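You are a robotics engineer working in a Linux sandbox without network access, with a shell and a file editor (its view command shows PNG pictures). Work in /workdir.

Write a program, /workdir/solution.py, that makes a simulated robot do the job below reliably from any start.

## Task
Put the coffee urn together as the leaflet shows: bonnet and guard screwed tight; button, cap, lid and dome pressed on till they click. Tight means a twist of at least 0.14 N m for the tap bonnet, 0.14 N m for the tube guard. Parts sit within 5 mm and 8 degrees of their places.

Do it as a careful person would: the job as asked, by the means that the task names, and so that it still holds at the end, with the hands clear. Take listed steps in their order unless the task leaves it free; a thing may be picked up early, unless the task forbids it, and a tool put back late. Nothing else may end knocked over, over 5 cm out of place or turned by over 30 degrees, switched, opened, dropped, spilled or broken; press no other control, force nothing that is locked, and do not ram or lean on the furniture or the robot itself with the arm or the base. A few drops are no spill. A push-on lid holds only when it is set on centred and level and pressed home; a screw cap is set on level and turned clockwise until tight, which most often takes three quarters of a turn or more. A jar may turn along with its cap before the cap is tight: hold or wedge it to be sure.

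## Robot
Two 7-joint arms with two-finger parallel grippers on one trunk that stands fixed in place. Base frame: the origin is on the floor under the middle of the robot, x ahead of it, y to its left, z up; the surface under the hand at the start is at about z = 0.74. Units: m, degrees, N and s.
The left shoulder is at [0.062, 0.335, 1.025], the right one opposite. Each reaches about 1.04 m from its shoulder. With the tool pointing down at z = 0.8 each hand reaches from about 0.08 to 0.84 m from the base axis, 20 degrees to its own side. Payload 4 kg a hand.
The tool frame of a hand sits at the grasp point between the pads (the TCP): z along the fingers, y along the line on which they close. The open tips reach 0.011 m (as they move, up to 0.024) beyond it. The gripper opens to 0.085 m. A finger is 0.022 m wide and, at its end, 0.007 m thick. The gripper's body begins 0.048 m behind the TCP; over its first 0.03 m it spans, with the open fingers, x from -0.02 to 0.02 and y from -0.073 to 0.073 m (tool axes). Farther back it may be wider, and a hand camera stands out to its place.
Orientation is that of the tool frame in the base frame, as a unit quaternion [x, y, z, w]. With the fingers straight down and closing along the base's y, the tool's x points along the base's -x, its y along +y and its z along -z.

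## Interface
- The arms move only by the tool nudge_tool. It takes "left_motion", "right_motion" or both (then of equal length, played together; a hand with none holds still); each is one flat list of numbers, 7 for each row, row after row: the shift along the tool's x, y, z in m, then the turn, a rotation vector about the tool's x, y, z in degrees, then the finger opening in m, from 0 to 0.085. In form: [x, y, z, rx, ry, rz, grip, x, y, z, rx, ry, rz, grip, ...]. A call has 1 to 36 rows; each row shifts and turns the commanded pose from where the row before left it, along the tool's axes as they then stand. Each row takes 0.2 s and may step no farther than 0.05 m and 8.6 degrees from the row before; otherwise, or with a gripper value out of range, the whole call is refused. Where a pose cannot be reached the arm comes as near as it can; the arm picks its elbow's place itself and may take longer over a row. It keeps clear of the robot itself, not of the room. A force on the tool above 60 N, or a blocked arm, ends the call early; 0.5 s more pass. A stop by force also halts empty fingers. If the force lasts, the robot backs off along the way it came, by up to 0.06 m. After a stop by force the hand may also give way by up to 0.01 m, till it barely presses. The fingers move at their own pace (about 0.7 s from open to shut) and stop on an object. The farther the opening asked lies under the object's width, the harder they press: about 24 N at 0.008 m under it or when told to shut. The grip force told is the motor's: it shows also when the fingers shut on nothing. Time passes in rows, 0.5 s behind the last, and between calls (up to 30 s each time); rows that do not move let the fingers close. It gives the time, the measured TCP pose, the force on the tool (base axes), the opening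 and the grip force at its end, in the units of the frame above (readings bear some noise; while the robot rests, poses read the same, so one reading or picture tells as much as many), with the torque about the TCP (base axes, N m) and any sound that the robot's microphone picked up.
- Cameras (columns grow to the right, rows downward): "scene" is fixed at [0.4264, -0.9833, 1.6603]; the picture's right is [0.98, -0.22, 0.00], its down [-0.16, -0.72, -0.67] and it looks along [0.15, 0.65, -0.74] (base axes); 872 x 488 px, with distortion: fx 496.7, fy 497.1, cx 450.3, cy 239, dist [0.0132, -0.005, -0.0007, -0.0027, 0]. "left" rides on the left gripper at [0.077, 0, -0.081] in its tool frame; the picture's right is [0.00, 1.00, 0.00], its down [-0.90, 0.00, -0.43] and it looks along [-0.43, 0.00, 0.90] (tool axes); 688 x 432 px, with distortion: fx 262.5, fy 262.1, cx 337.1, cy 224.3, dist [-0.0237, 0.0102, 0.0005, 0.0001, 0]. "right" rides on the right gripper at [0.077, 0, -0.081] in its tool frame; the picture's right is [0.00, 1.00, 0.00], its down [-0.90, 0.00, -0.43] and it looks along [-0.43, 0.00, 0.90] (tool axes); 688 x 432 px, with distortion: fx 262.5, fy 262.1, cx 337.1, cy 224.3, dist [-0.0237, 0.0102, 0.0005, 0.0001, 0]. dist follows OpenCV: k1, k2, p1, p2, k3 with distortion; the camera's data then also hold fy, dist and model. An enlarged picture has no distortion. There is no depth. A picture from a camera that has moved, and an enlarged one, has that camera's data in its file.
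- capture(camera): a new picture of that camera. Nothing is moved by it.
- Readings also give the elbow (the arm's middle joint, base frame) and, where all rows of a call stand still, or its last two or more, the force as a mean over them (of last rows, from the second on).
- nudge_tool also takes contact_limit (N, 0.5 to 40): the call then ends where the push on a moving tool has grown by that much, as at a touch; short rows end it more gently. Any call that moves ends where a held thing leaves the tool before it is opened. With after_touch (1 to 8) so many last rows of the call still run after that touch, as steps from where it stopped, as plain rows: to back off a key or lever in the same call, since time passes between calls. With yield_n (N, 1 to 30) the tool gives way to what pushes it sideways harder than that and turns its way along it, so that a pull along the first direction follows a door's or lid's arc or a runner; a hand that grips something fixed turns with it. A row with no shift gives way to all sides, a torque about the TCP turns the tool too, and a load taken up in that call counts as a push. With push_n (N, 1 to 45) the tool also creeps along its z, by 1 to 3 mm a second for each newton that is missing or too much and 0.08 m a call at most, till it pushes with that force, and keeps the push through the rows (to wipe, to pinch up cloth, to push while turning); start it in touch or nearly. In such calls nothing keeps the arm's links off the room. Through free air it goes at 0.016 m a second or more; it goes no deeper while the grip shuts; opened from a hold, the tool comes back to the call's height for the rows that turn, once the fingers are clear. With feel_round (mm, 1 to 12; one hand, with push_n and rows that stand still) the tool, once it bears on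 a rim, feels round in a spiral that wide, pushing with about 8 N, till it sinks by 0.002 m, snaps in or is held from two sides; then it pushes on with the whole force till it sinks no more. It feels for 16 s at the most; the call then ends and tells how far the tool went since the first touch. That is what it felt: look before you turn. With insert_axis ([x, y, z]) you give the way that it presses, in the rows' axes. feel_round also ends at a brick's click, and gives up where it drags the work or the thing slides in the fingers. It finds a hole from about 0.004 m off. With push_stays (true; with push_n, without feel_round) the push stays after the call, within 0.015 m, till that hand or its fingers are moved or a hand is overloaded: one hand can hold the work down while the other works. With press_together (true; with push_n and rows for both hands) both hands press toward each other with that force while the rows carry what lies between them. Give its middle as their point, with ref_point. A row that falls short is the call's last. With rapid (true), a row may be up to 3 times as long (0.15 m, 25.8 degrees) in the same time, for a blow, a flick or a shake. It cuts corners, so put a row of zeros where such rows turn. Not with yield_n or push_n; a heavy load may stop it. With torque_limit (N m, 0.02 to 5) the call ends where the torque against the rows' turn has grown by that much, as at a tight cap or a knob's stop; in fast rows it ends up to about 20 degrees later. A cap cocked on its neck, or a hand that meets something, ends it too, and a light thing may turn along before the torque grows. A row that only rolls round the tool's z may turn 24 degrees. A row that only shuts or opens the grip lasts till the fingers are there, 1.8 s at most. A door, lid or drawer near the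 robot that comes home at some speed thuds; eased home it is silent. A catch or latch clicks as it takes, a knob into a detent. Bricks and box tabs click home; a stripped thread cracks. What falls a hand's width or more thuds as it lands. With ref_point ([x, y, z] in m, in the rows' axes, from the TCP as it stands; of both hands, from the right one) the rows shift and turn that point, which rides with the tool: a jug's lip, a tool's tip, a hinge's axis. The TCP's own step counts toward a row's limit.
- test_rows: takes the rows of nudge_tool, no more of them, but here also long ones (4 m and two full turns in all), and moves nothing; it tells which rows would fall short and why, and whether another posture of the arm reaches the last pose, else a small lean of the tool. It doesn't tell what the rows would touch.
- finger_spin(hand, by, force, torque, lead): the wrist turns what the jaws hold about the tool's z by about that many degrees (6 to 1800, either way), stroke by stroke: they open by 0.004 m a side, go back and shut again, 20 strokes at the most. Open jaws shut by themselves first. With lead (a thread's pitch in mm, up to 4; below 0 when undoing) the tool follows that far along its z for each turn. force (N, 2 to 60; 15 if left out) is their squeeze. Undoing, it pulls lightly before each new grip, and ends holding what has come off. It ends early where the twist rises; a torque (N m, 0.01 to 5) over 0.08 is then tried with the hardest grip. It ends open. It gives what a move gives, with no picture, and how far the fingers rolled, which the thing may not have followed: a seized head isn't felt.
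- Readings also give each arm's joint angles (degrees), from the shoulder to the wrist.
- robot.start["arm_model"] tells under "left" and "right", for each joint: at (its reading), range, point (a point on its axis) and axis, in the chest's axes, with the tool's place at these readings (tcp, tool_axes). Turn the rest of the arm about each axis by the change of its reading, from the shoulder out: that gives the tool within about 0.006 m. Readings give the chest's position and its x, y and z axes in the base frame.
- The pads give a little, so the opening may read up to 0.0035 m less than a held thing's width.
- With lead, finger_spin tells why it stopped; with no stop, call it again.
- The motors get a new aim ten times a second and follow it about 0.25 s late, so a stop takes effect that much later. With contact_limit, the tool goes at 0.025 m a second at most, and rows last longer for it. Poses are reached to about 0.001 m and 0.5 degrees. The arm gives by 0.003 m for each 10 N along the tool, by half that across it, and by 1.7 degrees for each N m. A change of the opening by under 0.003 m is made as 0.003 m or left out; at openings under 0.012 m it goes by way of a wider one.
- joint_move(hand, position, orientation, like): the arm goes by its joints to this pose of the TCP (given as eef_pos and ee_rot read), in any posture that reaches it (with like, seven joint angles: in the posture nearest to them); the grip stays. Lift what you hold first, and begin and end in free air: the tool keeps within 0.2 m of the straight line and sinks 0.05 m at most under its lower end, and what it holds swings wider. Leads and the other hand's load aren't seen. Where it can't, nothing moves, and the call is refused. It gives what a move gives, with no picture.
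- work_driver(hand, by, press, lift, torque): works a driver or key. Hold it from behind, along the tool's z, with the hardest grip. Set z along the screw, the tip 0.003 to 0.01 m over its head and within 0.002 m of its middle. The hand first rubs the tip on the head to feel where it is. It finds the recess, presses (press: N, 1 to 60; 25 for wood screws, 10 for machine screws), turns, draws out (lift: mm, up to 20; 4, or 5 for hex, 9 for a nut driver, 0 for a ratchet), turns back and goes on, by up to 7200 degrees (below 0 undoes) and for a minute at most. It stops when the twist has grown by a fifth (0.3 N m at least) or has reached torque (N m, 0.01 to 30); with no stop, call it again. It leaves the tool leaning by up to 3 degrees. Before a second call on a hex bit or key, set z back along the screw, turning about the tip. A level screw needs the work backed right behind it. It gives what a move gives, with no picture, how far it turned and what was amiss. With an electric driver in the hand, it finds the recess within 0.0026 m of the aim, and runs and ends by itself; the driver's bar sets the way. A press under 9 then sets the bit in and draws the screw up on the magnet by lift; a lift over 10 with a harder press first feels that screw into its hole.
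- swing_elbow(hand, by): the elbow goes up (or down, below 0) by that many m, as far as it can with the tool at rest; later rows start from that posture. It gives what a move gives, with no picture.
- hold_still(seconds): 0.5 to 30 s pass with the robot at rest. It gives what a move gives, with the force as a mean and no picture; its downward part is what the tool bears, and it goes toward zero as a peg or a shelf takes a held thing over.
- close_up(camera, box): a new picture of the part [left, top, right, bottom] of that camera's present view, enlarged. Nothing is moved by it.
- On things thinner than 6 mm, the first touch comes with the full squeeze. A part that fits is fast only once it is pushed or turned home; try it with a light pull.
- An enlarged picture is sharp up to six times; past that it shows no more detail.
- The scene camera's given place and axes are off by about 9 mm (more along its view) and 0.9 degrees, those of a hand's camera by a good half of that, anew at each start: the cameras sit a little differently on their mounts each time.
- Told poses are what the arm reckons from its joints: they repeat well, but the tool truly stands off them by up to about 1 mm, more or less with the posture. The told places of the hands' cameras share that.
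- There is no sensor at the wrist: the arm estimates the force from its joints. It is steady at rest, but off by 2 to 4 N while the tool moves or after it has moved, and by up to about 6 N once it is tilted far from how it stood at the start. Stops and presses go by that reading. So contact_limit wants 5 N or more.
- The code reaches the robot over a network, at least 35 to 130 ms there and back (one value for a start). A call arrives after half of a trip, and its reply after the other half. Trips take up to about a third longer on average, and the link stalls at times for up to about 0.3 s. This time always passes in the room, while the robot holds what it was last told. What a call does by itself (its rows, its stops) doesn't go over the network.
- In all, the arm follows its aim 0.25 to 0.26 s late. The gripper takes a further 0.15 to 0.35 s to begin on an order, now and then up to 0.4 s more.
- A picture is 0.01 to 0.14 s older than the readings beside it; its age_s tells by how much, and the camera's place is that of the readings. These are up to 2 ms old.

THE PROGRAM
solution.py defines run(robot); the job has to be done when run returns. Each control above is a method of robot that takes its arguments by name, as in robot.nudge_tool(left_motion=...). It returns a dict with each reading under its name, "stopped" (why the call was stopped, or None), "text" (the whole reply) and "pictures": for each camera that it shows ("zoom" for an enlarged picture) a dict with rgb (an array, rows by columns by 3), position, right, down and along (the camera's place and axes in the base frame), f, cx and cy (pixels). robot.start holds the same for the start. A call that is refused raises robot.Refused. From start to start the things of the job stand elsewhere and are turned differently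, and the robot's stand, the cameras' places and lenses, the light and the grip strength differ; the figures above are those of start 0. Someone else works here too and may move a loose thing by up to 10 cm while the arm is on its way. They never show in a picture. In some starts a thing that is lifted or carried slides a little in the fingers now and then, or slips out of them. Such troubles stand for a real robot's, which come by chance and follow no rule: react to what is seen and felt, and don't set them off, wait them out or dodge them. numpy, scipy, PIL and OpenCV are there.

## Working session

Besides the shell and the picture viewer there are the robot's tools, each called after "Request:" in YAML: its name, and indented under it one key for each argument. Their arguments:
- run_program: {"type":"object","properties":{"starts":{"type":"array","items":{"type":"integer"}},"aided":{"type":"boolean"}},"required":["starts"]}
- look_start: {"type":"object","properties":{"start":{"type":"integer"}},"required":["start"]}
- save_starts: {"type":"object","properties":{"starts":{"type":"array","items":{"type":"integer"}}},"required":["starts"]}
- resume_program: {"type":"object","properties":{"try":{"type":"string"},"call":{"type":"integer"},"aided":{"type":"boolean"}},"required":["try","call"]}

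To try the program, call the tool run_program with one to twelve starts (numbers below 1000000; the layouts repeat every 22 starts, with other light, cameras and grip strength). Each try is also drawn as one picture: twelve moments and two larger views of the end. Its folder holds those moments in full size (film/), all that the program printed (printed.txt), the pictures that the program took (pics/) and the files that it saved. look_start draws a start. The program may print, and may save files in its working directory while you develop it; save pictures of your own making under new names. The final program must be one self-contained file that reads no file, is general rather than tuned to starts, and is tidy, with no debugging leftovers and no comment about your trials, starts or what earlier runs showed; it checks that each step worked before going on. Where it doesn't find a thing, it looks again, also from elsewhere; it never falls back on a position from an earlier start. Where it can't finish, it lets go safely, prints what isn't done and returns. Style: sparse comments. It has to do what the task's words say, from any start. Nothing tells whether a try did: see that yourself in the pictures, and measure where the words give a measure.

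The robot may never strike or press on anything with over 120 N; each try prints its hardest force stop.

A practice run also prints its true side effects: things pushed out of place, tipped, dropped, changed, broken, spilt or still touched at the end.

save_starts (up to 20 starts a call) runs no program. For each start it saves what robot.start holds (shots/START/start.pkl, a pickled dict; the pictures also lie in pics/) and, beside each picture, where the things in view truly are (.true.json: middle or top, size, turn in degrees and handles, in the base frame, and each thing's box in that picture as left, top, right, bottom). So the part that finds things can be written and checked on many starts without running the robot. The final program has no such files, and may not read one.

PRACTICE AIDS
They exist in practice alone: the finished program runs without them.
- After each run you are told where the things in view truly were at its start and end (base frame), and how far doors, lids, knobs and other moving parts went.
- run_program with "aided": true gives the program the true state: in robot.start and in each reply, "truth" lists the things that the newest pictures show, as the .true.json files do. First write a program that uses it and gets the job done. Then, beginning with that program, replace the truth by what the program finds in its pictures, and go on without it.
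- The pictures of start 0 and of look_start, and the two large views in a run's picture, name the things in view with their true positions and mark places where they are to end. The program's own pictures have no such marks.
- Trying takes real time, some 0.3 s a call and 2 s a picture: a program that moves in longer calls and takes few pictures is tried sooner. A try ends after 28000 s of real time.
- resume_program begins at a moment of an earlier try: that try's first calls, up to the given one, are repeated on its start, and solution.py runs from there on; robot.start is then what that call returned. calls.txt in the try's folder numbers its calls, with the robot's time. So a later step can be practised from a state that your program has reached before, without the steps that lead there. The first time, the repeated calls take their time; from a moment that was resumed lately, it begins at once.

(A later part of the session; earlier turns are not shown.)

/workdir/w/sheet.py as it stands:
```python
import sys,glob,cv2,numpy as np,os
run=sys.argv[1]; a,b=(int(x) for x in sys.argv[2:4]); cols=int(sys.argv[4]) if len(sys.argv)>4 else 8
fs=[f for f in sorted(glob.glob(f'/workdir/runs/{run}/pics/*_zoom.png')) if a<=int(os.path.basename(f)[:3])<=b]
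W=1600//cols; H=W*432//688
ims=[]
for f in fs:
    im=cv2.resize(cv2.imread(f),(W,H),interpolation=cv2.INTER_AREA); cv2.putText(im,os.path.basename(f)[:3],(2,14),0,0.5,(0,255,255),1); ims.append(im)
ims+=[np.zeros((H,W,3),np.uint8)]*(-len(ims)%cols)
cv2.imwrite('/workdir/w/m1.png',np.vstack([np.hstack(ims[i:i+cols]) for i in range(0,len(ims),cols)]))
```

```bash
cd /workdir; python3 w/sheet.py 060_start152 170 660 8; head -5 runs/060_start152/calls.txt | cut -c1-200; sed -n 1,5p runs/060_start152/calls.txt | wc; awk '{print $2,$3,$4}' runs/060_start152/calls.txt | sed -n 165,345p | tr '\n' ';' | cut -c1-5000
```

```text
1 0.1 s capture
2 0.2 s capture
3 0.3 s close_up
4 0.5 s close_up
5 2.5 s nudge_tool
      5      20      85
293.7 s nudge_tool;294.7 s nudge_tool;297.5 s nudge_tool;298.3 s nudge_tool;299.1 s nudge_tool;299.9 s nudge_tool;300.7 s nudge_tool;302.7 s nudge_tool;304.1 s nudge_tool;304.9 s nudge_tool;305.1 s close_up;307.1 s nudge_tool;309.3 s nudge_tool;309.4 s close_up;310.7 s nudge_tool;311.7 s nudge_tool;314.3 s nudge_tool;315.7 s nudge_tool;317.1 s nudge_tool;320.0 s nudge_tool;322.2 s nudge_tool;323.8 s nudge_tool;323.9 s close_up;324.7 s close_up;325.7 s nudge_tool;326.7 s nudge_tool;327.7 s nudge_tool;328.7 s nudge_tool;329.7 s nudge_tool;330.7 s nudge_tool;333.9 s nudge_tool;335.7 s nudge_tool;337.2 s nudge_tool;338.0 s nudge_tool;338.1 s close_up;340.5 s nudge_tool;342.3 s nudge_tool;344.1 s nudge_tool;346.6 s nudge_tool;348.8 s nudge_tool;350.2 s nudge_tool;350.3 s close_up;353.3 s nudge_tool;355.7 s nudge_tool;356.9 s nudge_tool;358.3 s nudge_tool;360.8 s nudge_tool;362.3 s swing_elbow;364.3 s nudge_tool;367.6 s nudge_tool;368.8 s nudge_tool;371.2 s nudge_tool;373.4 s swing_elbow;374.6 s nudge_tool;376.2 s swing_elbow;377.8 s nudge_tool;377.9 s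 close_up;380.9 s nudge_tool;382.5 s nudge_tool;384.7 s nudge_tool;385.6 s nudge_tool;386.8 s nudge_tool;388.2 s nudge_tool;391.0 s nudge_tool;391.1 s close_up;394.0 s nudge_tool;396.6 s nudge_tool;398.4 s nudge_tool;400.0 s nudge_tool;402.0 s nudge_tool;404.1 s nudge_tool;404.2 s close_up;405.9 s nudge_tool;407.6 s nudge_tool;409.8 s nudge_tool;410.6 s nudge_tool;411.8 s nudge_tool;413.4 s nudge_tool;416.2 s nudge_tool;416.3 s close_up;419.4 s nudge_tool;421.8 s nudge_tool;422.8 s nudge_tool;424.7 s nudge_tool;426.1 s nudge_tool;427.9 s nudge_tool;429.6 s nudge_tool;431.0 s nudge_tool;432.4 s nudge_tool;434.2 s nudge_tool;435.9 s swing_elbow;436.0 s close_up;437.8 s nudge_tool;439.4 s nudge_tool;441.8 s nudge_tool;442.6 s nudge_tool;443.8 s nudge_tool;445.2 s nudge_tool;447.2 s nudge_tool;449.0 s nudge_tool;450.4 s swing_elbow;452.3 s nudge_tool;453.8 s swing_elbow;453.9 s close_up;456.5 s nudge_tool;457.5 s nudge_tool;459.9 s nudge_tool;461.8 s nudge_tool;463.2 s nudge_tool;464.9 s nudge_tool;466.9 s nudge_tool;468.4 s nudge_tool;468.5 s close_up;469.6 s close_up;470.6 s nudge_tool;471.6 s nudge_tool;472.6 s nudge_tool;473.6 s nudge_tool;474.6 s nudge_tool;475.6 s nudge_tool;480.0 s nudge_tool;481.0 s nudge_tool;482.0 s nudge_tool;483.8 s nudge_tool;484.6 s nudge_tool;485.6 s nudge_tool;486.6 s nudge_tool;487.6 s nudge_tool;488.6 s nudge_tool;489.6 s nudge_tool;491.5 s nudge_tool;492.3 s nudge_tool;493.4 s nudge_tool;494.4 s nudge_tool;496.3 s nudge_tool;497.1 s nudge_tool;498.1 s nudge_tool;500.9 s nudge_tool;502.1 s nudge_tool;503.6 s nudge_tool;504.4 s nudge_tool;504.5 s close_up;506.9 s nudge_tool;508.9 s nudge_tool;509.0 s close_up;510.0 s nudge_tool;511.0 s nudge_tool;512.0 s nudge_tool;514.0 s nudge_tool;514.8 s nudge_tool;516.8 s nudge_tool;523.1 s nudge_tool;524.6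 s nudge_tool;530.2 s nudge_tool;532.1 s nudge_tool;537.7 s nudge_tool;538.9 s nudge_tool;544.5 s nudge_tool;545.5 s nudge_tool;546.7 s nudge_tool;552.3 s nudge_tool;553.5 s nudge_tool;559.3 s nudge_tool;561.0 s nudge_tool;568.6 s nudge_tool;569.8 s nudge_tool;575.5 s nudge_tool;577.4 s nudge_tool;583.0 s nudge_tool;584.2 s nudge_tool;590.0 s nudge_tool;591.0 s nudge_tool;592.7 s nudge_tool;596.3 s nudge_tool;598.1 s nudge_tool;599.3 s nudge_tool;601.1 s nudge_tool;602.5 s nudge_tool;603.7 s nudge_tool;605.1 s nudge_tool;606.3 s nudge_tool;
```

View /workdir/w/m1.png

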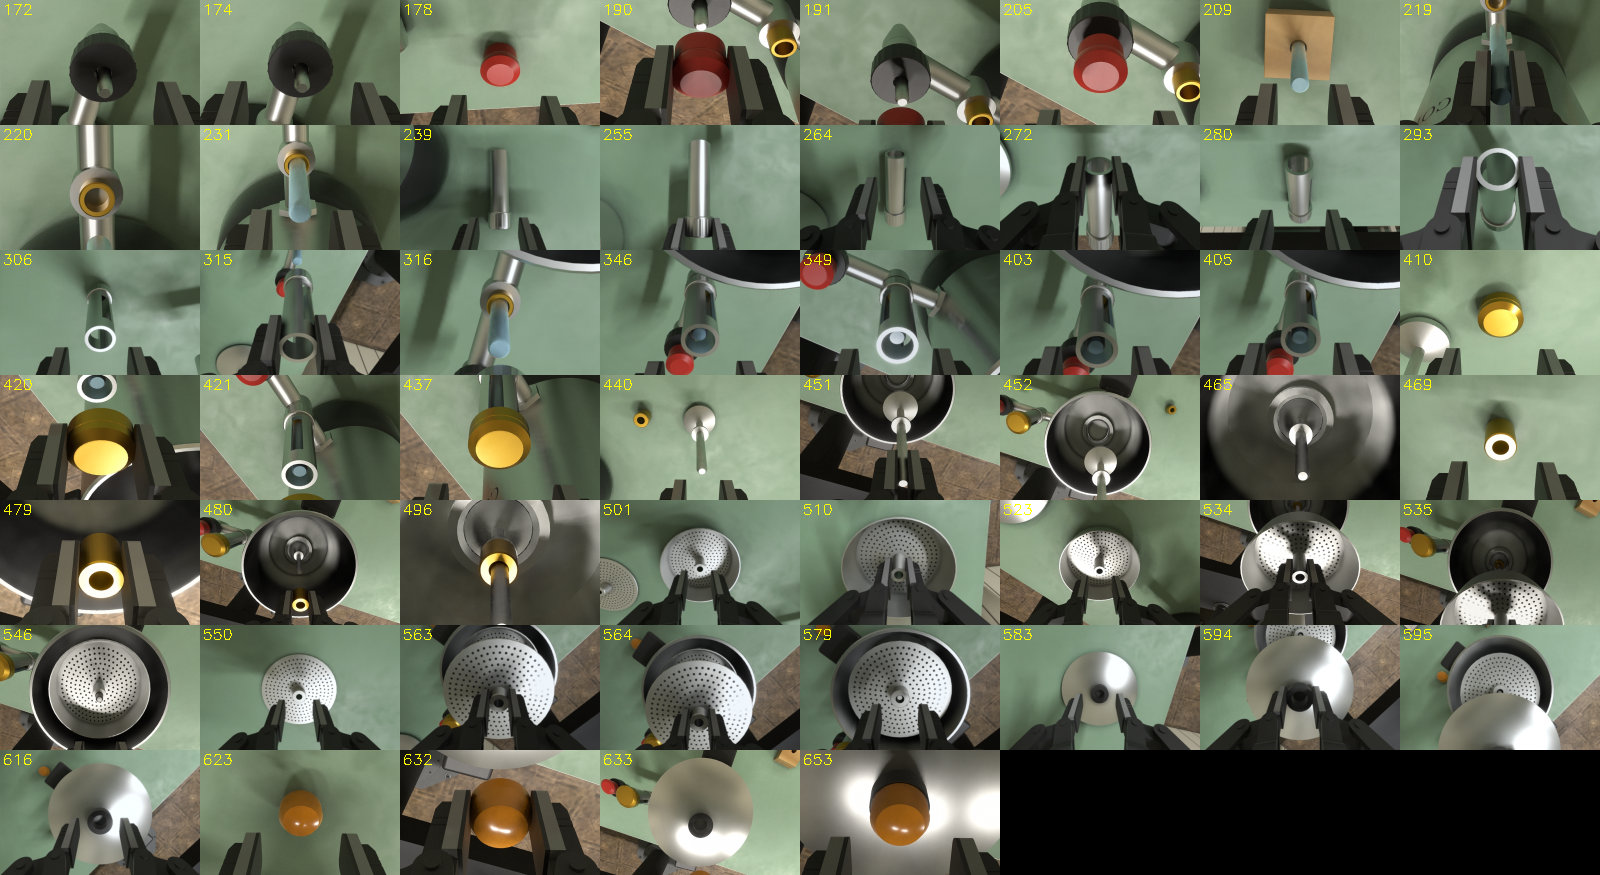

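Request:
run_program:
  starts: [157,158,159,160,161,162,164,166]

```text
start 157: the program ran to its end; ended at 817 s after 524 calls; force stops 0; side effects: none; picture: runs/061_start157/film.png
truly, at the start (base frame, m): urn body middle [0.532, -0.239, 0.842], turned -85.0 degrees; tap plunger middle [0.659, -0.46, 0.765], turned 127.0 degrees; sight tube middle [0.539, -0.494, 0.787], turned -59.0 degrees; pump stem middle [0.679, -0.396, 0.804], turned 102.0 degrees; spacer sleeve middle [0.477, -0.499, 0.75], turned 100.0 degrees; coffee basket middle [0.656, -0.034, 0.76], turned 91.0 degrees; spreader plate middle [0.77, 0.191, 0.749], turned 168.0 degrees; tap bonnet middle [0.403, -0.579, 0.747], turned 156.0 degrees; tap button middle [0.545, -0.574, 0.749], turned -117.0 degrees; tube guard middle [0.402, -0.441, 0.752], turned -111.0 degrees; guard cap middle [0.465, -0.612, 0.747], turned 54.0 degrees; urn lid middle [0.452, 0.139, 0.76], turned -125.0 degrees; lid dome middle [0.431, -0.051, 0.754], turned -57.0 degrees; tube holder middle [0.539, -0.494, 0.751], turned -59.0 degrees
truly, at the end (base frame, m): urn body middle [0.528, -0.241, 0.842], turned -88.0 degrees; sight tube middle [0.47, -0.243, 0.878], turned -29.0 degrees; coffee basket middle [0.58, -0.239, 0.901], turned 77.0 degrees; spreader plate middle [0.58, -0.239, 0.93], turned 167.0 degrees; tap bonnet middle [0.409, -0.246, 0.843], turned -126.0 degrees; tap button middle [0.409, -0.246, 0.867], turned -78.0 degrees; tube guard middle [0.469, -0.244, 0.88], turned 115.0 degrees; guard cap middle [0.469, -0.244, 0.924], turned 102.0 degrees; urn lid middle [0.581, -0.239, 0.958], turned 178.0 degrees; lid dome middle [0.581, -0.239, 0.983], turned -85.0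 degrees; tube holder middle [0.539, -0.494, 0.751], turned -59.0 degrees
The urn is together.

start 158: the program ran to its end; ended at 820 s after 538 calls; force stops 0; side effects: none; picture: runs/061_start158/film.png
truly, at the start (base frame, m): urn body middle [0.58, -0.05, 0.842], turned -90.0 degrees; tap plunger middle [0.389, 0.062, 0.765], turned -100.0 degrees; sight tube middle [0.668, -0.364, 0.787], turned -68.0 degrees; pump stem middle [0.565, -0.242, 0.804], turned 37.0 degrees; spacer sleeve middle [0.461, -0.388, 0.75], turned 93.0 degrees; coffee basket middle [0.738, 0.172, 0.76], turned 107.0 degrees; spreader plate middle [0.63, 0.359, 0.749], turned 82.0 degrees; tap bonnet middle [0.672, -0.258, 0.747], turned -95.0 degrees; tap button middle [0.455, -0.207, 0.749], turned 115.0 degrees; tube guard middle [0.54, -0.488, 0.752], turned -64.0 degrees; guard cap middle [0.542, -0.355, 0.747], turned -140.0 degrees; urn lid middle [0.472, 0.292, 0.76], turned 177.0 degrees; lid dome middle [0.387, -0.094, 0.754], turned -17.0 degrees; tube holder middle [0.668, -0.364, 0.751], turned -68.0 degrees
truly, at the end (base frame, m): urn body middle [0.578, -0.052, 0.842], turned -92.0 degrees; tap plunger middle [0.459, -0.048, 0.843], turned -115.0 degrees; sight tube middle [0.52, -0.051, 0.878], turned -65.0 degrees; pump stem middle [0.632, -0.054, 0.872], turned 82.0 degrees; spacer sleeve middle [0.632, -0.054, 0.871], turned -120.0 degrees; coffee basket middle [0.632, -0.053, 0.901], turned 35.0 degrees; spreader plate middle [0.631, -0.054, 0.93], turned 105.0 degrees; tap bonnet middle [0.46, -0.048, 0.843], turned -69.0 degrees; tap button middle [0.459, -0.048, 0.867], turned 147.0 degrees; tube guard middle [0.52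, -0.05, 0.88], turned 139.0 degrees; guard cap middle [0.52, -0.05, 0.924], turned -106.0 degrees; urn lid middle [0.632, -0.054, 0.958], turned -138.0 degrees; lid dome middle [0.632, -0.054, 0.983], turned -73.0 degrees; tube holder middle [0.668, -0.364, 0.751], turned -68.0 degrees
The urn is together.

start 159: the program ran to its end; ended at 896 s after 588 calls; force stops 0; side effects: none; picture: runs/061_start159/film.png
truly, at the start (base frame, m): urn body middle [0.62, -0.09, 0.842], turned 94.0 degrees; tap plunger middle [0.542, -0.329, 0.765], turned 26.0 degrees; sight tube middle [0.542, -0.409, 0.787], turned -93.0 degrees; pump stem middle [0.406, -0.103, 0.804], turned -109.0 degrees; spacer sleeve middle [0.684, -0.4, 0.75], turned 133.0 degrees; coffee basket middle [0.63, 0.135, 0.76], turned -122.0 degrees; spreader plate middle [0.666, 0.332, 0.749], turned 14.0 degrees; tap bonnet middle [0.475, -0.258, 0.747], turned 10.0 degrees; tap button middle [0.681, -0.477, 0.749], turned 141.0 degrees; tube guard middle [0.646, -0.344, 0.752], turned -95.0 degrees; guard cap middle [0.416, -0.196, 0.747], turned -68.0 degrees; urn lid middle [0.414, 0.317, 0.76], turned 141.0 degrees; lid dome middle [0.435, 0.057, 0.754], turned -10.0 degrees; tube holder middle [0.542, -0.409, 0.751], turned -93.0 degrees
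truly, at the end (base frame, m): urn body middle [0.622, -0.088, 0.842], turned 93.0 degrees; tap plunger middle [0.74, -0.081, 0.843], turned -46.0 degrees; sight tube middle [0.681, -0.085, 0.878], turned -18.0 degrees; pump stem middle [0.568, -0.091, 0.872], turned -134.0 degrees; spacer sleeve middle [0.569, -0.091, 0.871], turned 171.0 degrees; coffee basket middle [0.568, -0.091, 0.901], turned 162.0 degrees; spreader plate middle [0.568, -0.091, 0.93], turned -18.0 degrees; tap bonnet middle [0.74, -0.082, 0.843], turned -86.0 degrees; tap button middle [0.74, -0.081, 0.867], turned 145.0 degrees; tube guard middle [0.68, -0.085, 0.88], turned 7.0 degrees; guard cap middle [0.68, -0.085, 0.924], turned -172.0 degrees; urn lid middle [0.568, -0.091, 0.958], turned -149.0 degrees; lid dome middle [0.568, -0.091, 0.983], turned -31.0 degrees; tube holder middle [0.542, -0.409, 0.751], turned -93.0 degrees
Trying again: the basket slipped out of the fingers.
Trying again: the spreader is not where it was.
The urn is together.

start 160: the program ran to its end; ended at 1022 s after 658 calls; force stops 0; side effects: none; picture: runs/061_start160/film.png
truly, at the start (base frame, m): urn body middle [0.62, -0.262, 0.842], turned -96.0 degrees; tap plunger middle [0.493, -0.434, 0.765], turned -37.0 degrees; sight tube middle [0.683, -0.552, 0.787], turned -106.0 degrees; pump stem middle [0.441, -0.387, 0.804], turned 98.0 degrees; spacer sleeve middle [0.412, -0.288, 0.75], turned 168.0 degrees; coffee basket middle [0.612, -0.031, 0.76], turned -78.0 degrees; spreader plate middle [0.635, 0.173, 0.749], turned -52.0 degrees; tap bonnet middle [0.644, -0.624, 0.747], turned -172.0 degrees; tap button middle [0.729, -0.48, 0.749], turned -160.0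 degrees; tube guard middle [0.49, -0.677, 0.752], turned 124.0 degrees; guard cap middle [0.567, -0.527, 0.747], turned -72.0 degrees; urn lid middle [0.455, 0.188, 0.76], turned 86.0 degrees; lid dome middle [0.377, -0.069, 0.754], turned -177.0 degrees
truly, at the end (base frame, m): urn body middle [0.617, -0.263, 0.842], turned -98.0 degrees; tap plunger middle [0.499, -0.247, 0.843], turned 16.0 degrees; sight tube middle [0.559, -0.256, 0.878], turned -78.0 degrees; pump stem middle [0.671, -0.27, 0.872], turned -68.0 degrees; spacer sleeve middle [0.671, -0.27, 0.871], turned 98.0 degrees; coffee basket middle [0.67, -0.27, 0.901], turned -106.0 degrees; spreader plate middle [0.67, -0.27, 0.93], turned -104.0 degrees; tap bonnet middle [0.5, -0.247, 0.843], turned -106.0 degrees; tap button middle [0.499, -0.247, 0.867], turned -92.0 degrees; tube guard middle [0.559, -0.255, 0.88], turned 100.0 degrees; guard cap middle [0.559, -0.255, 0.924], turned -43.0 degrees; urn lid middle [0.67, -0.27, 0.958], turned 43.0 degrees; lid dome middle [0.67, -0.27, 0.983], turned 43.0 degrees
Trying again: the stem slipped out of the fingers.
Trying again: the fingers missed the spreader.
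Trying again: the spreader is not where it was.
The urn is together.

start 161: the program ran to its end; ended at 876 s after 587 calls; force stops 0; side effects: none; picture: runs/061_start161/film.png
truly, at the start (base frame, m): urn body middle [0.691, -0.149, 0.842], turned -93.0 degrees; tap plunger middle [0.578, -0.415, 0.765], turned 136.0 degrees; sight tube middle [0.605, -0.497, 0.787], turned -55.0 degrees; pump stem middle [0.504, -0.196, 0.804], turned -146.0 degrees; spacer sleeve middle [0.687, -0.341, 0.75], turned 5.0 degrees; coffee basket middle [0.748, 0.088, 0.76], turned -114.0 degrees; spreader plate middle [0.742, 0.275, 0.749], turned 47.0 degrees; tap bonnet middle [0.493, -0.377, 0.747], turned -151.0 degrees; tap button middle [0.444, -0.216, 0.749], turned 87.0 degrees; tube guard middle [0.451, -0.503, 0.752], turned 20.0 degrees; guard cap middle [0.696, -0.437, 0.747], turned -154.0 degrees; urn lid middle [0.495, 0.234, 0.76], turned -85.0 degrees; lid dome middle [0.623, 0.013, 0.754], turned 101.0 degrees; tube holder middle [0.605, -0.497, 0.751], turned -55.0 degrees
truly, at the end (base frame, m): urn body middle [0.688, -0.15, 0.842], turned -94.0 degrees; tap plunger middle [0.57, -0.141, 0.843], turned 179.0 degrees; sight tube middle [0.63, -0.145, 0.878], turned -36.0 degrees; pump stem middle [0.741, -0.154, 0.872], turned -89.0 degrees; spacer sleeve middle [0.741, -0.154, 0.871], turned -14.0 degrees; coffee basket middle [0.741, -0.153, 0.901], turned -96.0 degrees; spreader plate middle [0.741, -0.154, 0.93], turned 128.0 degrees; tap bonnet middle [0.569, -0.141, 0.843], turned -108.0 degrees; tap button middle [0.57, -0.141, 0.867], turned 122.0 degrees; tube guard middle [0.629, -0.145, 0.88], turned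 112.0 degrees; guard cap middle [0.629, -0.145, 0.924], turned -126.0 degrees; urn lid middle [0.741, -0.154, 0.958], turned -152.0 degrees; lid dome middle [0.741, -0.154, 0.983], turned 129.0 degrees; tube holder middle [0.605, -0.497, 0.751], turned -55.0 degrees
Trying again: the sight tube slipped out of the fingers.
Trying again: the basket is not where it was.
The urn is together.

start 162: the program ran to its end; ended at 880 s after 566 calls; force stops 0; side effects: none; picture: runs/061_start162/film.png
truly, at the start (base frame, m): urn body middle [0.623, -0.081, 0.842], turned -98.0 degrees; tap plunger middle [0.494, 0.108, 0.765], turned 49.0 degrees; sight tube middle [0.607, -0.352, 0.787], turned -92.0 degrees; pump stem middle [0.782, -0.393, 0.804], turned 174.0 degrees; spacer sleeve middle [0.588, -0.449, 0.75], turned -82.0 degrees; coffee basket middle [0.715, 0.138, 0.76], turned 104.0 degrees; spreader plate middle [0.801, 0.346, 0.749], turned -133.0 degrees; tap bonnet middle [0.547, -0.303, 0.747], turned -88.0 degrees; tap button middle [0.695, -0.49, 0.749], turned 148.0 degrees; tube guard middle [0.712, -0.313, 0.752], turned 27.0 degrees; guard cap middle [0.435, -0.12, 0.747], turned -23.0 degrees; urn lid middle [0.474, 0.322, 0.76], turned 130.0 degrees; lid dome middle [0.426, 0.064, 0.754], turned -39.0 degrees
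truly, at the end (base frame, m): urn body middle [0.62, -0.081, 0.842], turned -99.0 degrees; tap plunger middle [0.503, -0.063, 0.843], turned 32.0 degrees; sight tube middle [0.562, -0.072, 0.878], turned -92.0 degrees; pump stem middle [0.673, -0.089, 0.872], turned -161.0 degrees; spacer sleeve middle [0.673, -0.09, 0.871], turned 18.0 degrees; coffee basket middle [0.674, -0.089, 0.901], turned 41.0 degrees; spreader plate middle [0.672, -0.089, 0.93], turned -104.0 degrees; tap bonnet middle [0.502, -0.063, 0.843], turned -68.0 degrees; tap button middle [0.503, -0.063, 0.867], turned -166.0 degrees; tube guard middle [0.562, -0.072, 0.88], turned 131.0 degrees; guard cap middle [0.562, -0.072, 0.924], turned 5.0 degrees; urn lid middle [0.672, -0.089, 0.958], turned 21.0 degrees; lid dome middle [0.672, -0.089, 0.983], turned -140.0 degrees; tube holder middle [0.607, -0.352, 0.751], turned -92.0 degrees
Trying again: the fingers missed the spreader.
Trying again: the spreader is not where it was.
The urn is together.

start 164: the program ran to its end; ended at 891 s after 595 calls; force stops 0; side effects: none; picture: runs/061_start164/film.png
truly, at the start (base frame, m): urn body middle [0.638, -0.055, 0.842], turned 92.0 degrees; tap plunger middle [0.475, -0.459, 0.765], turned -60.0 degrees; sight tube middle [0.616, -0.309, 0.787], turned -123.0 degrees; pump stem middle [0.567, -0.212, 0.804], turned -30.0 degrees; spacer sleeve middle [0.693, -0.238, 0.75], turned 69.0 degrees; coffee basket middle [0.856, 0.152, 0.76], turned -6.0 degrees; spreader plate middle [0.779, 0.396, 0.749], turned -36.0 degrees; tap bonnet middle [0.445, -0.36, 0.747], turned 153.0 degrees; tap button middle [0.792, -0.482, 0.749], turned -81.0 degrees; tube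 guard middle [0.656, -0.417, 0.752], turned 86.0 degrees; guard cap middle [0.588, -0.535, 0.747], turned -85.0 degrees; urn lid middle [0.508, 0.225, 0.76], turned 46.0 degrees; lid dome middle [0.416, -0.008, 0.754], turned 56.0 degrees; tube holder middle [0.616, -0.309, 0.751], turned -123.0 degrees
truly, at the end (base frame, m): urn body middle [0.641, -0.054, 0.842], turned 91.0 degrees; tap plunger middle [0.76, -0.052, 0.843], turned 62.0 degrees; sight tube middle [0.7, -0.053, 0.878], turned -162.0 degrees; pump stem middle [0.587, -0.055, 0.872], turned -47.0 degrees; coffee basket middle [0.587, -0.056, 0.901], turned -29.0 degrees; spreader plate middle [0.587, -0.055, 0.93], turned -77.0 degrees; tap bonnet middle [0.759, -0.052, 0.843], turned -91.0 degrees; tap button middle [0.76, -0.052, 0.867], turned -78.0 degrees; tube guard middle [0.699, -0.053, 0.88], turned 161.0 degrees; guard cap middle [0.699, -0.053, 0.924], turned 20.0 degrees; urn lid middle [0.587, -0.055, 0.958], turned 114.0 degrees; lid dome middle [0.587, -0.055, 0.983], turned 41.0 degrees; tube holder middle [0.616, -0.309, 0.751], turned -123.0 degrees
Trying again: the lid does not click.
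The urn is together.

start 166: the program ran to its end; ended at 877 s after 548 calls; force stops 0; side effects: none; picture: runs/061_start166/film.png
truly, at the start (base frame, m): urn body middle [0.657, -0.13, 0.842], turned -86.0 degrees; tap plunger middle [0.532, -0.468, 0.765], turned -112.0 degrees; sight tube middle [0.689, -0.427, 0.787], turned -94.0 degrees; pump stem middle [0.709, -0.311, 0.804], turned 4.0 degrees; spacer sleeve middle [0.437, -0.364, 0.75], turned -106.0 degrees; coffee basket middle [0.717, 0.135, 0.76], turned -22.0 degrees; spreader plate middle [0.824, 0.312, 0.749], turned -120.0 degrees; tap bonnet middle [0.528, 0.038, 0.747], turned 177.0 degrees; tap button middle [0.463, -0.538, 0.749], turned 6.0 degrees; tube guard middle [0.536, -0.34, 0.752], turned 134.0 degrees; guard cap middle [0.598, -0.49, 0.747], turned -19.0 degrees; urn lid middle [0.519, 0.294, 0.76], turned -143.0 degrees; lid dome middle [0.461, -0.112, 0.754], turned -127.0 degrees
truly, at the end (base frame, m): urn body middle [0.652, -0.132, 0.842], turned -86.0 degrees; tap plunger middle [0.534, -0.141, 0.843], turned -61.0 degrees; sight tube middle [0.594, -0.136, 0.878], turned -79.0 degrees; pump stem middle [0.705, -0.127, 0.872], turned -10.0 degrees; spacer sleeve middle [0.705, -0.127, 0.871], turned 12.0 degrees; coffee basket middle [0.706, -0.127, 0.901], turned -47.0 degrees; spreader plate middle [0.706, -0.127, 0.93], turned -104.0 degrees; tap bonnet middle [0.534, -0.14, 0.843], turned -178.0 degrees; tap button middle [0.534, -0.141, 0.867], turned 56.0 degrees; tube guard middle [0.593, -0.136, 0.88], turned -8.0 degrees; guard cap middle [0.593, -0.136, 0.924], turned 18.0 degrees; urn lid middle [0.705, -0.128, 0.958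], turned 157.0 degrees; lid dome middle [0.705, -0.128, 0.983], turned -63.0 degrees
Trying again: the guard is not where it was.
The urn is together.
```

Request:
run_program:
  starts: [167,168,169,170,171,172]

```text
start 167: the program ran to its end; ended at 954 s after 620 calls; force stops 0; side effects: none; picture: runs/062_start167/film.png
truly, at the start (base frame, m): urn body middle [0.667, -0.174, 0.842], turned -170.0 degrees; tap plunger middle [0.403, -0.562, 0.765], turned -106.0 degrees; sight tube middle [0.605, -0.477, 0.787], turned -65.0 degrees; pump stem middle [0.698, -0.409, 0.804], turned 19.0 degrees; spacer sleeve middle [0.423, -0.234, 0.75], turned -29.0 degrees; coffee basket middle [0.746, 0.085, 0.76], turned -83.0 degrees; spreader plate middle [0.724, 0.296, 0.749], turned 112.0 degrees; tap bonnet middle [0.577, -0.357, 0.747], turned -17.0 degrees; tap button middle [0.692, -0.476, 0.749], turned -159.0 degrees; tube guard middle [0.486, -0.4, 0.752], turned 18.0 degrees; guard cap middle [0.47, -0.271, 0.747], turned 90.0 degrees; urn lid middle [0.484, 0.149, 0.76], turned -126.0 degrees; lid dome middle [0.42, -0.028, 0.754], turned -164.0 degrees; tube holder middle [0.605, -0.477, 0.751], turned -65.0 degrees; leaflet middle [0.852, -0.555, 0.873], turned -90.0 degrees
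truly, at the end (base frame, m): urn body middle [0.663, -0.169, 0.842], turned -171.0 degrees; sight tube middle [0.654, -0.111, 0.878], turned 29.0 degrees; pump stem middle [0.672, -0.222, 0.872], turned 35.0 degrees; spacer sleeve middle [0.672, -0.223, 0.871], turned 83.0 degrees; coffee basket middle [0.673, -0.222, 0.901], turned -87.0 degrees; spreader plate middle [0.672, -0.222, 0.93], turned 54.0 degrees; tap bonnet middle [0.644, -0.052, 0.843], turned 65.0 degrees; tap button middle [0.645, -0.053, 0.867], turned -91.0 degrees; tube guard middle [0.654, -0.111, 0.88], turned -178.0 degrees; guard cap middle [0.654, -0.111, 0.924], turned -161.0 degrees; urn lid middle [0.672, -0.222, 0.958], turned -163.0 degrees; lid dome middle [0.672, -0.222, 0.983], turned -104.0 degrees; tube holder middle [0.605, -0.477, 0.751], turned -65.0 degrees
Trying again: the guard slipped out of the fingers.
Trying again: the fingers missed the cap.
Trying again: the cap is not where it was.
The urn is together.

start 168: the program ran to its end; ended at 958 s after 588 calls; force stops 0; side effects: none; picture: runs/062_start168/film.png
truly, at the start (base frame, m): urn body middle [0.589, -0.233, 0.842], turned 178.0 degrees; tap plunger middle [0.602, -0.416, 0.765], turned -31.0 degrees; sight tube middle [0.51, -0.411, 0.787], turned -78.0 degrees; pump stem middle [0.37, -0.376, 0.804], turned -133.0 degrees; spacer sleeve middle [0.618, -0.53, 0.75], turned -44.0 degrees; coffee basket middle [0.795, -0.042, 0.76], turned 98.0 degrees; spreader plate middle [0.831, 0.195, 0.749], turned -57.0 degrees; tap bonnet middle [0.677, -0.408, 0.747], turned -74.0 degrees; tap button middle [0.383, -0.232, 0.749], turned -16.0 degrees; tube guard middle [0.596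, -0.604, 0.752], turned 91.0 degrees; guard cap middle [0.507, -0.551, 0.747], turned -113.0 degrees; urn lid middle [0.492, 0.179, 0.76], turned -105.0 degrees; lid dome middle [0.482, 0.015, 0.754], turned 110.0 degrees; tube holder middle [0.51, -0.411, 0.751], turned -78.0 degrees
truly, at the end (base frame, m): urn body middle [0.588, -0.23, 0.842], turned 177.0 degrees; sight tube middle [0.591, -0.171, 0.878], turned 83.0 degrees; pump stem middle [0.586, -0.283, 0.872], turned -120.0 degrees; coffee basket middle [0.587, -0.284, 0.901], turned 31.0 degrees; spreader plate middle [0.586, -0.283, 0.93], turned -116.0 degrees; tap bonnet middle [0.593, -0.111, 0.843], turned -15.0 degrees; tap button middle [0.594, -0.111, 0.867], turned -26.0 degrees; tube guard middle [0.591, -0.171, 0.88], turned -13.0 degrees; guard cap middle [0.591, -0.171, 0.924], turned -39.0 degrees; urn lid middle [0.585, -0.283, 0.958], turned -150.0 degrees; lid dome middle [0.585, -0.283, 0.983], turned 77.0 degrees; tube holder middle [0.51, -0.411, 0.751], turned -78.0 degrees
Trying again: the spreader is not where it was.
Trying again: the spreader slipped out of the fingers.
The urn is together.

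start 169: the program ran to its end; ended at 892 s after 570 calls; force stops 0; side effects: none; picture: runs/062_start169/film.png
truly, at the start (base frame, m): urn body middle [0.646, -0.146, 0.842], turned -91.0 degrees; tap plunger middle [0.437, -0.199, 0.765], turned -66.0 degrees; sight tube middle [0.568, -0.392, 0.787], turned -72.0 degrees; pump stem middle [0.587, -0.314, 0.804], turned -164.0 degrees; spacer sleeve middle [0.48, -0.449, 0.75], turned -36.0 degrees; coffee basket middle [0.528, 0.061, 0.76], turned -123.0 degrees; spreader plate middle [0.726, 0.262, 0.749], turned 100.0 degrees; tap bonnet middle [0.697, -0.555, 0.747], turned -20.0 degrees; tap button middle [0.721, -0.373, 0.749], turned 123.0 degrees; tube guard middle [0.437, -0.282, 0.752], turned 115.0 degrees; guard cap middle [0.369, -0.15, 0.747], turned 125.0 degrees; urn lid middle [0.486, 0.299, 0.76], turned 103.0 degrees; lid dome middle [0.392, 0.001, 0.754], turned -155.0 degrees; tube holder middle [0.568, -0.392, 0.751], turned -72.0 degrees
truly, at the end (base frame, m): urn body middle [0.645, -0.147, 0.842], turned -91.0 degrees; tap plunger middle [0.526, -0.144, 0.843], turned -32.0 degrees; sight tube middle [0.586, -0.146, 0.878], turned -61.0 degrees; pump stem middle [0.698, -0.148, 0.872], turned -91.0 degrees; spacer sleeve middle [0.698, -0.147, 0.871], turned 91.0 degrees; coffee basket middle [0.698, -0.147, 0.901], turned -178.0 degrees; spreader plate middle [0.698, -0.148, 0.93], turned 32.0 degrees; tap bonnet middle [0.526, -0.144, 0.843], turned -23.0 degrees; tap button middle [0.526, -0.144, 0.867], turned 149.0 degrees; tube guard middle [0.586, -0.145, 0.88], turned 111.0 degrees; guard cap middle [0.586, -0.145, 0.924], turned 114.0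 degrees; urn lid middle [0.698, -0.148, 0.958], turned 23.0 degrees; lid dome middle [0.698, -0.148, 0.983], turned -94.0 degrees; tube holder middle [0.568, -0.392, 0.751], turned -72.0 degrees
The urn is together.

start 170: the program ran to its end; ended at 907 s after 554 calls; force stops 0; side effects: none; picture: runs/062_start170/film.png
truly, at the start (base frame, m): urn body middle [0.612, -0.005, 0.842], turned -89.0 degrees; tap plunger middle [0.661, -0.313, 0.765], turned 174.0 degrees; sight tube middle [0.6, -0.33, 0.787], turned -69.0 degrees; pump stem middle [0.775, -0.167, 0.804], turned 67.0 degrees; spacer sleeve middle [0.448, -0.306, 0.75], turned 75.0 degrees; coffee basket middle [0.664, 0.204, 0.76], turned -11.0 degrees; spreader plate middle [0.765, 0.405, 0.749], turned -101.0 degrees; tap bonnet middle [0.528, -0.33, 0.747], turned 10.0 degrees; tap button middle [0.694, -0.157, 0.749], turned 67.0 degrees; tube guard middle [0.414, -0.181, 0.752], turned 39.0 degrees; guard cap middle [0.758, -0.266, 0.747], turned -118.0 degrees; urn lid middle [0.553, 0.406, 0.76], turned 48.0 degrees; lid dome middle [0.544, 0.166, 0.754], turned 128.0 degrees; tube holder middle [0.6, -0.33, 0.751], turned -69.0 degrees
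truly, at the end (base frame, m): urn body middle [0.609, -0.007, 0.842], turned -90.0 degrees; tap plunger middle [0.49, -0.008, 0.843], turned -159.0 degrees; sight tube middle [0.55, -0.008, 0.878], turned -65.0 degrees; spacer sleeve middle [0.663, -0.008, 0.871], turned -148.0 degrees; coffee basket middle [0.663, -0.008, 0.901], turned 34.0 degrees; spreader plate middle [0.662, -0.007, 0.93], turned -140.0 degrees; tap bonnet middle [0.49, -0.008, 0.843], turned 47.0 degrees; tap button middle [0.49, -0.008, 0.867], turned -151.0 degrees; tube guard middle [0.55, -0.008, 0.88], turned 133.0 degrees; guard cap middle [0.55, -0.008, 0.924], turned -91.0 degrees; urn lid middle [0.662, -0.007, 0.958], turned 79.0 degrees; lid dome middle [0.662, -0.007, 0.983], turned -166.0 degrees; tube holder middle [0.6, -0.33, 0.751], turned -69.0 degrees
The urn is together.

start 171: the program ran to its end; ended at 1099 s after 722 calls; force stops 0; side effects: none; picture: runs/062_start171/film.png
truly, at the start (base frame, m): urn body middle [0.737, -0.173, 0.842], turned 84.0 degrees; tap plunger middle [0.579, -0.635, 0.765], turned 145.0 degrees; sight tube middle [0.566, -0.436, 0.787], turned -106.0 degrees; pump stem middle [0.695, -0.349, 0.804], turned 84.0 degrees; spacer sleeve middle [0.537, -0.269, 0.75], turned 138.0 degrees; coffee basket middle [0.493, -0.033, 0.76], turned 0.0 degrees; spreader plate middle [0.737, 0.109, 0.749], turned 101.0 degrees; tap bonnet middle [0.497, -0.331, 0.747], turned -57.0 degrees; tap button middle [0.73, -0.53, 0.749], turned -113.0 degrees; tube guard middle [0.56, -0.54, 0.752], turned -122.0 degrees; guard cap middle [0.49, -0.483, 0.747], turned -113.0 degrees; urn lid middle [0.503, 0.195, 0.76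], turned -26.0 degrees; lid dome middle [0.541, -0.203, 0.754], turned 11.0 degrees; tube holder middle [0.566, -0.436, 0.751], turned -106.0 degrees
truly, at the end (base frame, m): urn body middle [0.716, -0.173, 0.842], turned 83.0 degrees; tap plunger middle [0.834, -0.187, 0.843], turned -117.0 degrees; sight tube middle [0.775, -0.18, 0.878], turned -165.0 degrees; pump stem middle [0.663, -0.167, 0.872], turned 86.0 degrees; spacer sleeve middle [0.663, -0.167, 0.871], turned -160.0 degrees; coffee basket middle [0.663, -0.166, 0.901], turned -19.0 degrees; spreader plate middle [0.662, -0.167, 0.93], turned 83.0 degrees; tap bonnet middle [0.834, -0.187, 0.843], turned 43.0 degrees; tap button middle [0.834, -0.187, 0.867], turned -42.0 degrees; tube guard middle [0.775, -0.18, 0.88], turned 41.0 degrees; guard cap middle [0.775, -0.18, 0.924], turned -147.0 degrees; urn lid middle [0.663, -0.167, 0.958], turned -76.0 degrees; lid dome middle [0.663, -0.167, 0.983], turned 101.0 degrees; tube holder middle [0.566, -0.436, 0.751], turned -106.0 degrees
Trying again: the guard slipped out of the fingers.
Trying again: the cap slipped out of the fingers.
The urn is together.

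start 172: the program ran to its end; ended at 856 s after 532 calls; force stops 0; side effects: none; picture: runs/062_start172/film.png
truly, at the start (base frame, m): urn body middle [0.63, -0.15, 0.842], turned -90.0 degrees; tap plunger middle [0.518, -0.45, 0.765], turned -5.0 degrees; sight tube middle [0.716, -0.397, 0.787], turned -117.0 degrees; pump stem middle [0.613, -0.369, 0.804], turned -93.0 degrees; spacer sleeve middle [0.754, -0.322, 0.75], turned 34.0 degrees; coffee basket middle [0.73, 0.061, 0.76], turned -173.0 degrees; spreader plate middle [0.759, 0.246, 0.749], turned -78.0 degrees; tap bonnet middle [0.597, -0.292, 0.747], turned -49.0 degrees; tap button middle [0.567, -0.541, 0.749], turned -140.0 degrees; tube guard middle [0.45, -0.514, 0.752], turned 153.0 degrees; guard cap middle [0.709, -0.507, 0.747], turned 149.0 degrees; urn lid middle [0.503, 0.104, 0.76], turned -31.0 degrees; lid dome middle [0.437, -0.247, 0.754], turned -5.0 degrees
truly, at the end (base frame, m): urn body middle [0.625, -0.151, 0.842], turned -91.0 degrees; tap plunger middle [0.506, -0.149, 0.843], turned 45.0 degrees; sight tube middle [0.566, -0.15, 0.878], turned -108.0 degrees; pump stem middle [0.678, -0.153, 0.872], turned -73.0 degrees; coffee basket middle [0.678, -0.152, 0.901], turned 173.0 degrees; spreader plate middle [0.678, -0.153, 0.93], turned -169.0 degrees; tap bonnet middle [0.506, -0.148, 0.843], turned 13.0 degrees; tap button middle [0.506, -0.149, 0.867], turned -96.0 degrees; tube guard middle [0.566, -0.15, 0.88], turned -84.0 degrees; guard cap middle [0.566, -0.15, 0.924], turned -176.0 degrees; urn lid middle [0.678, -0.152, 0.958], turned -89.0 degrees; lid dome middle [0.678, -0.152, 0.983], turned 103.0 degrees
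The urn is together.
```

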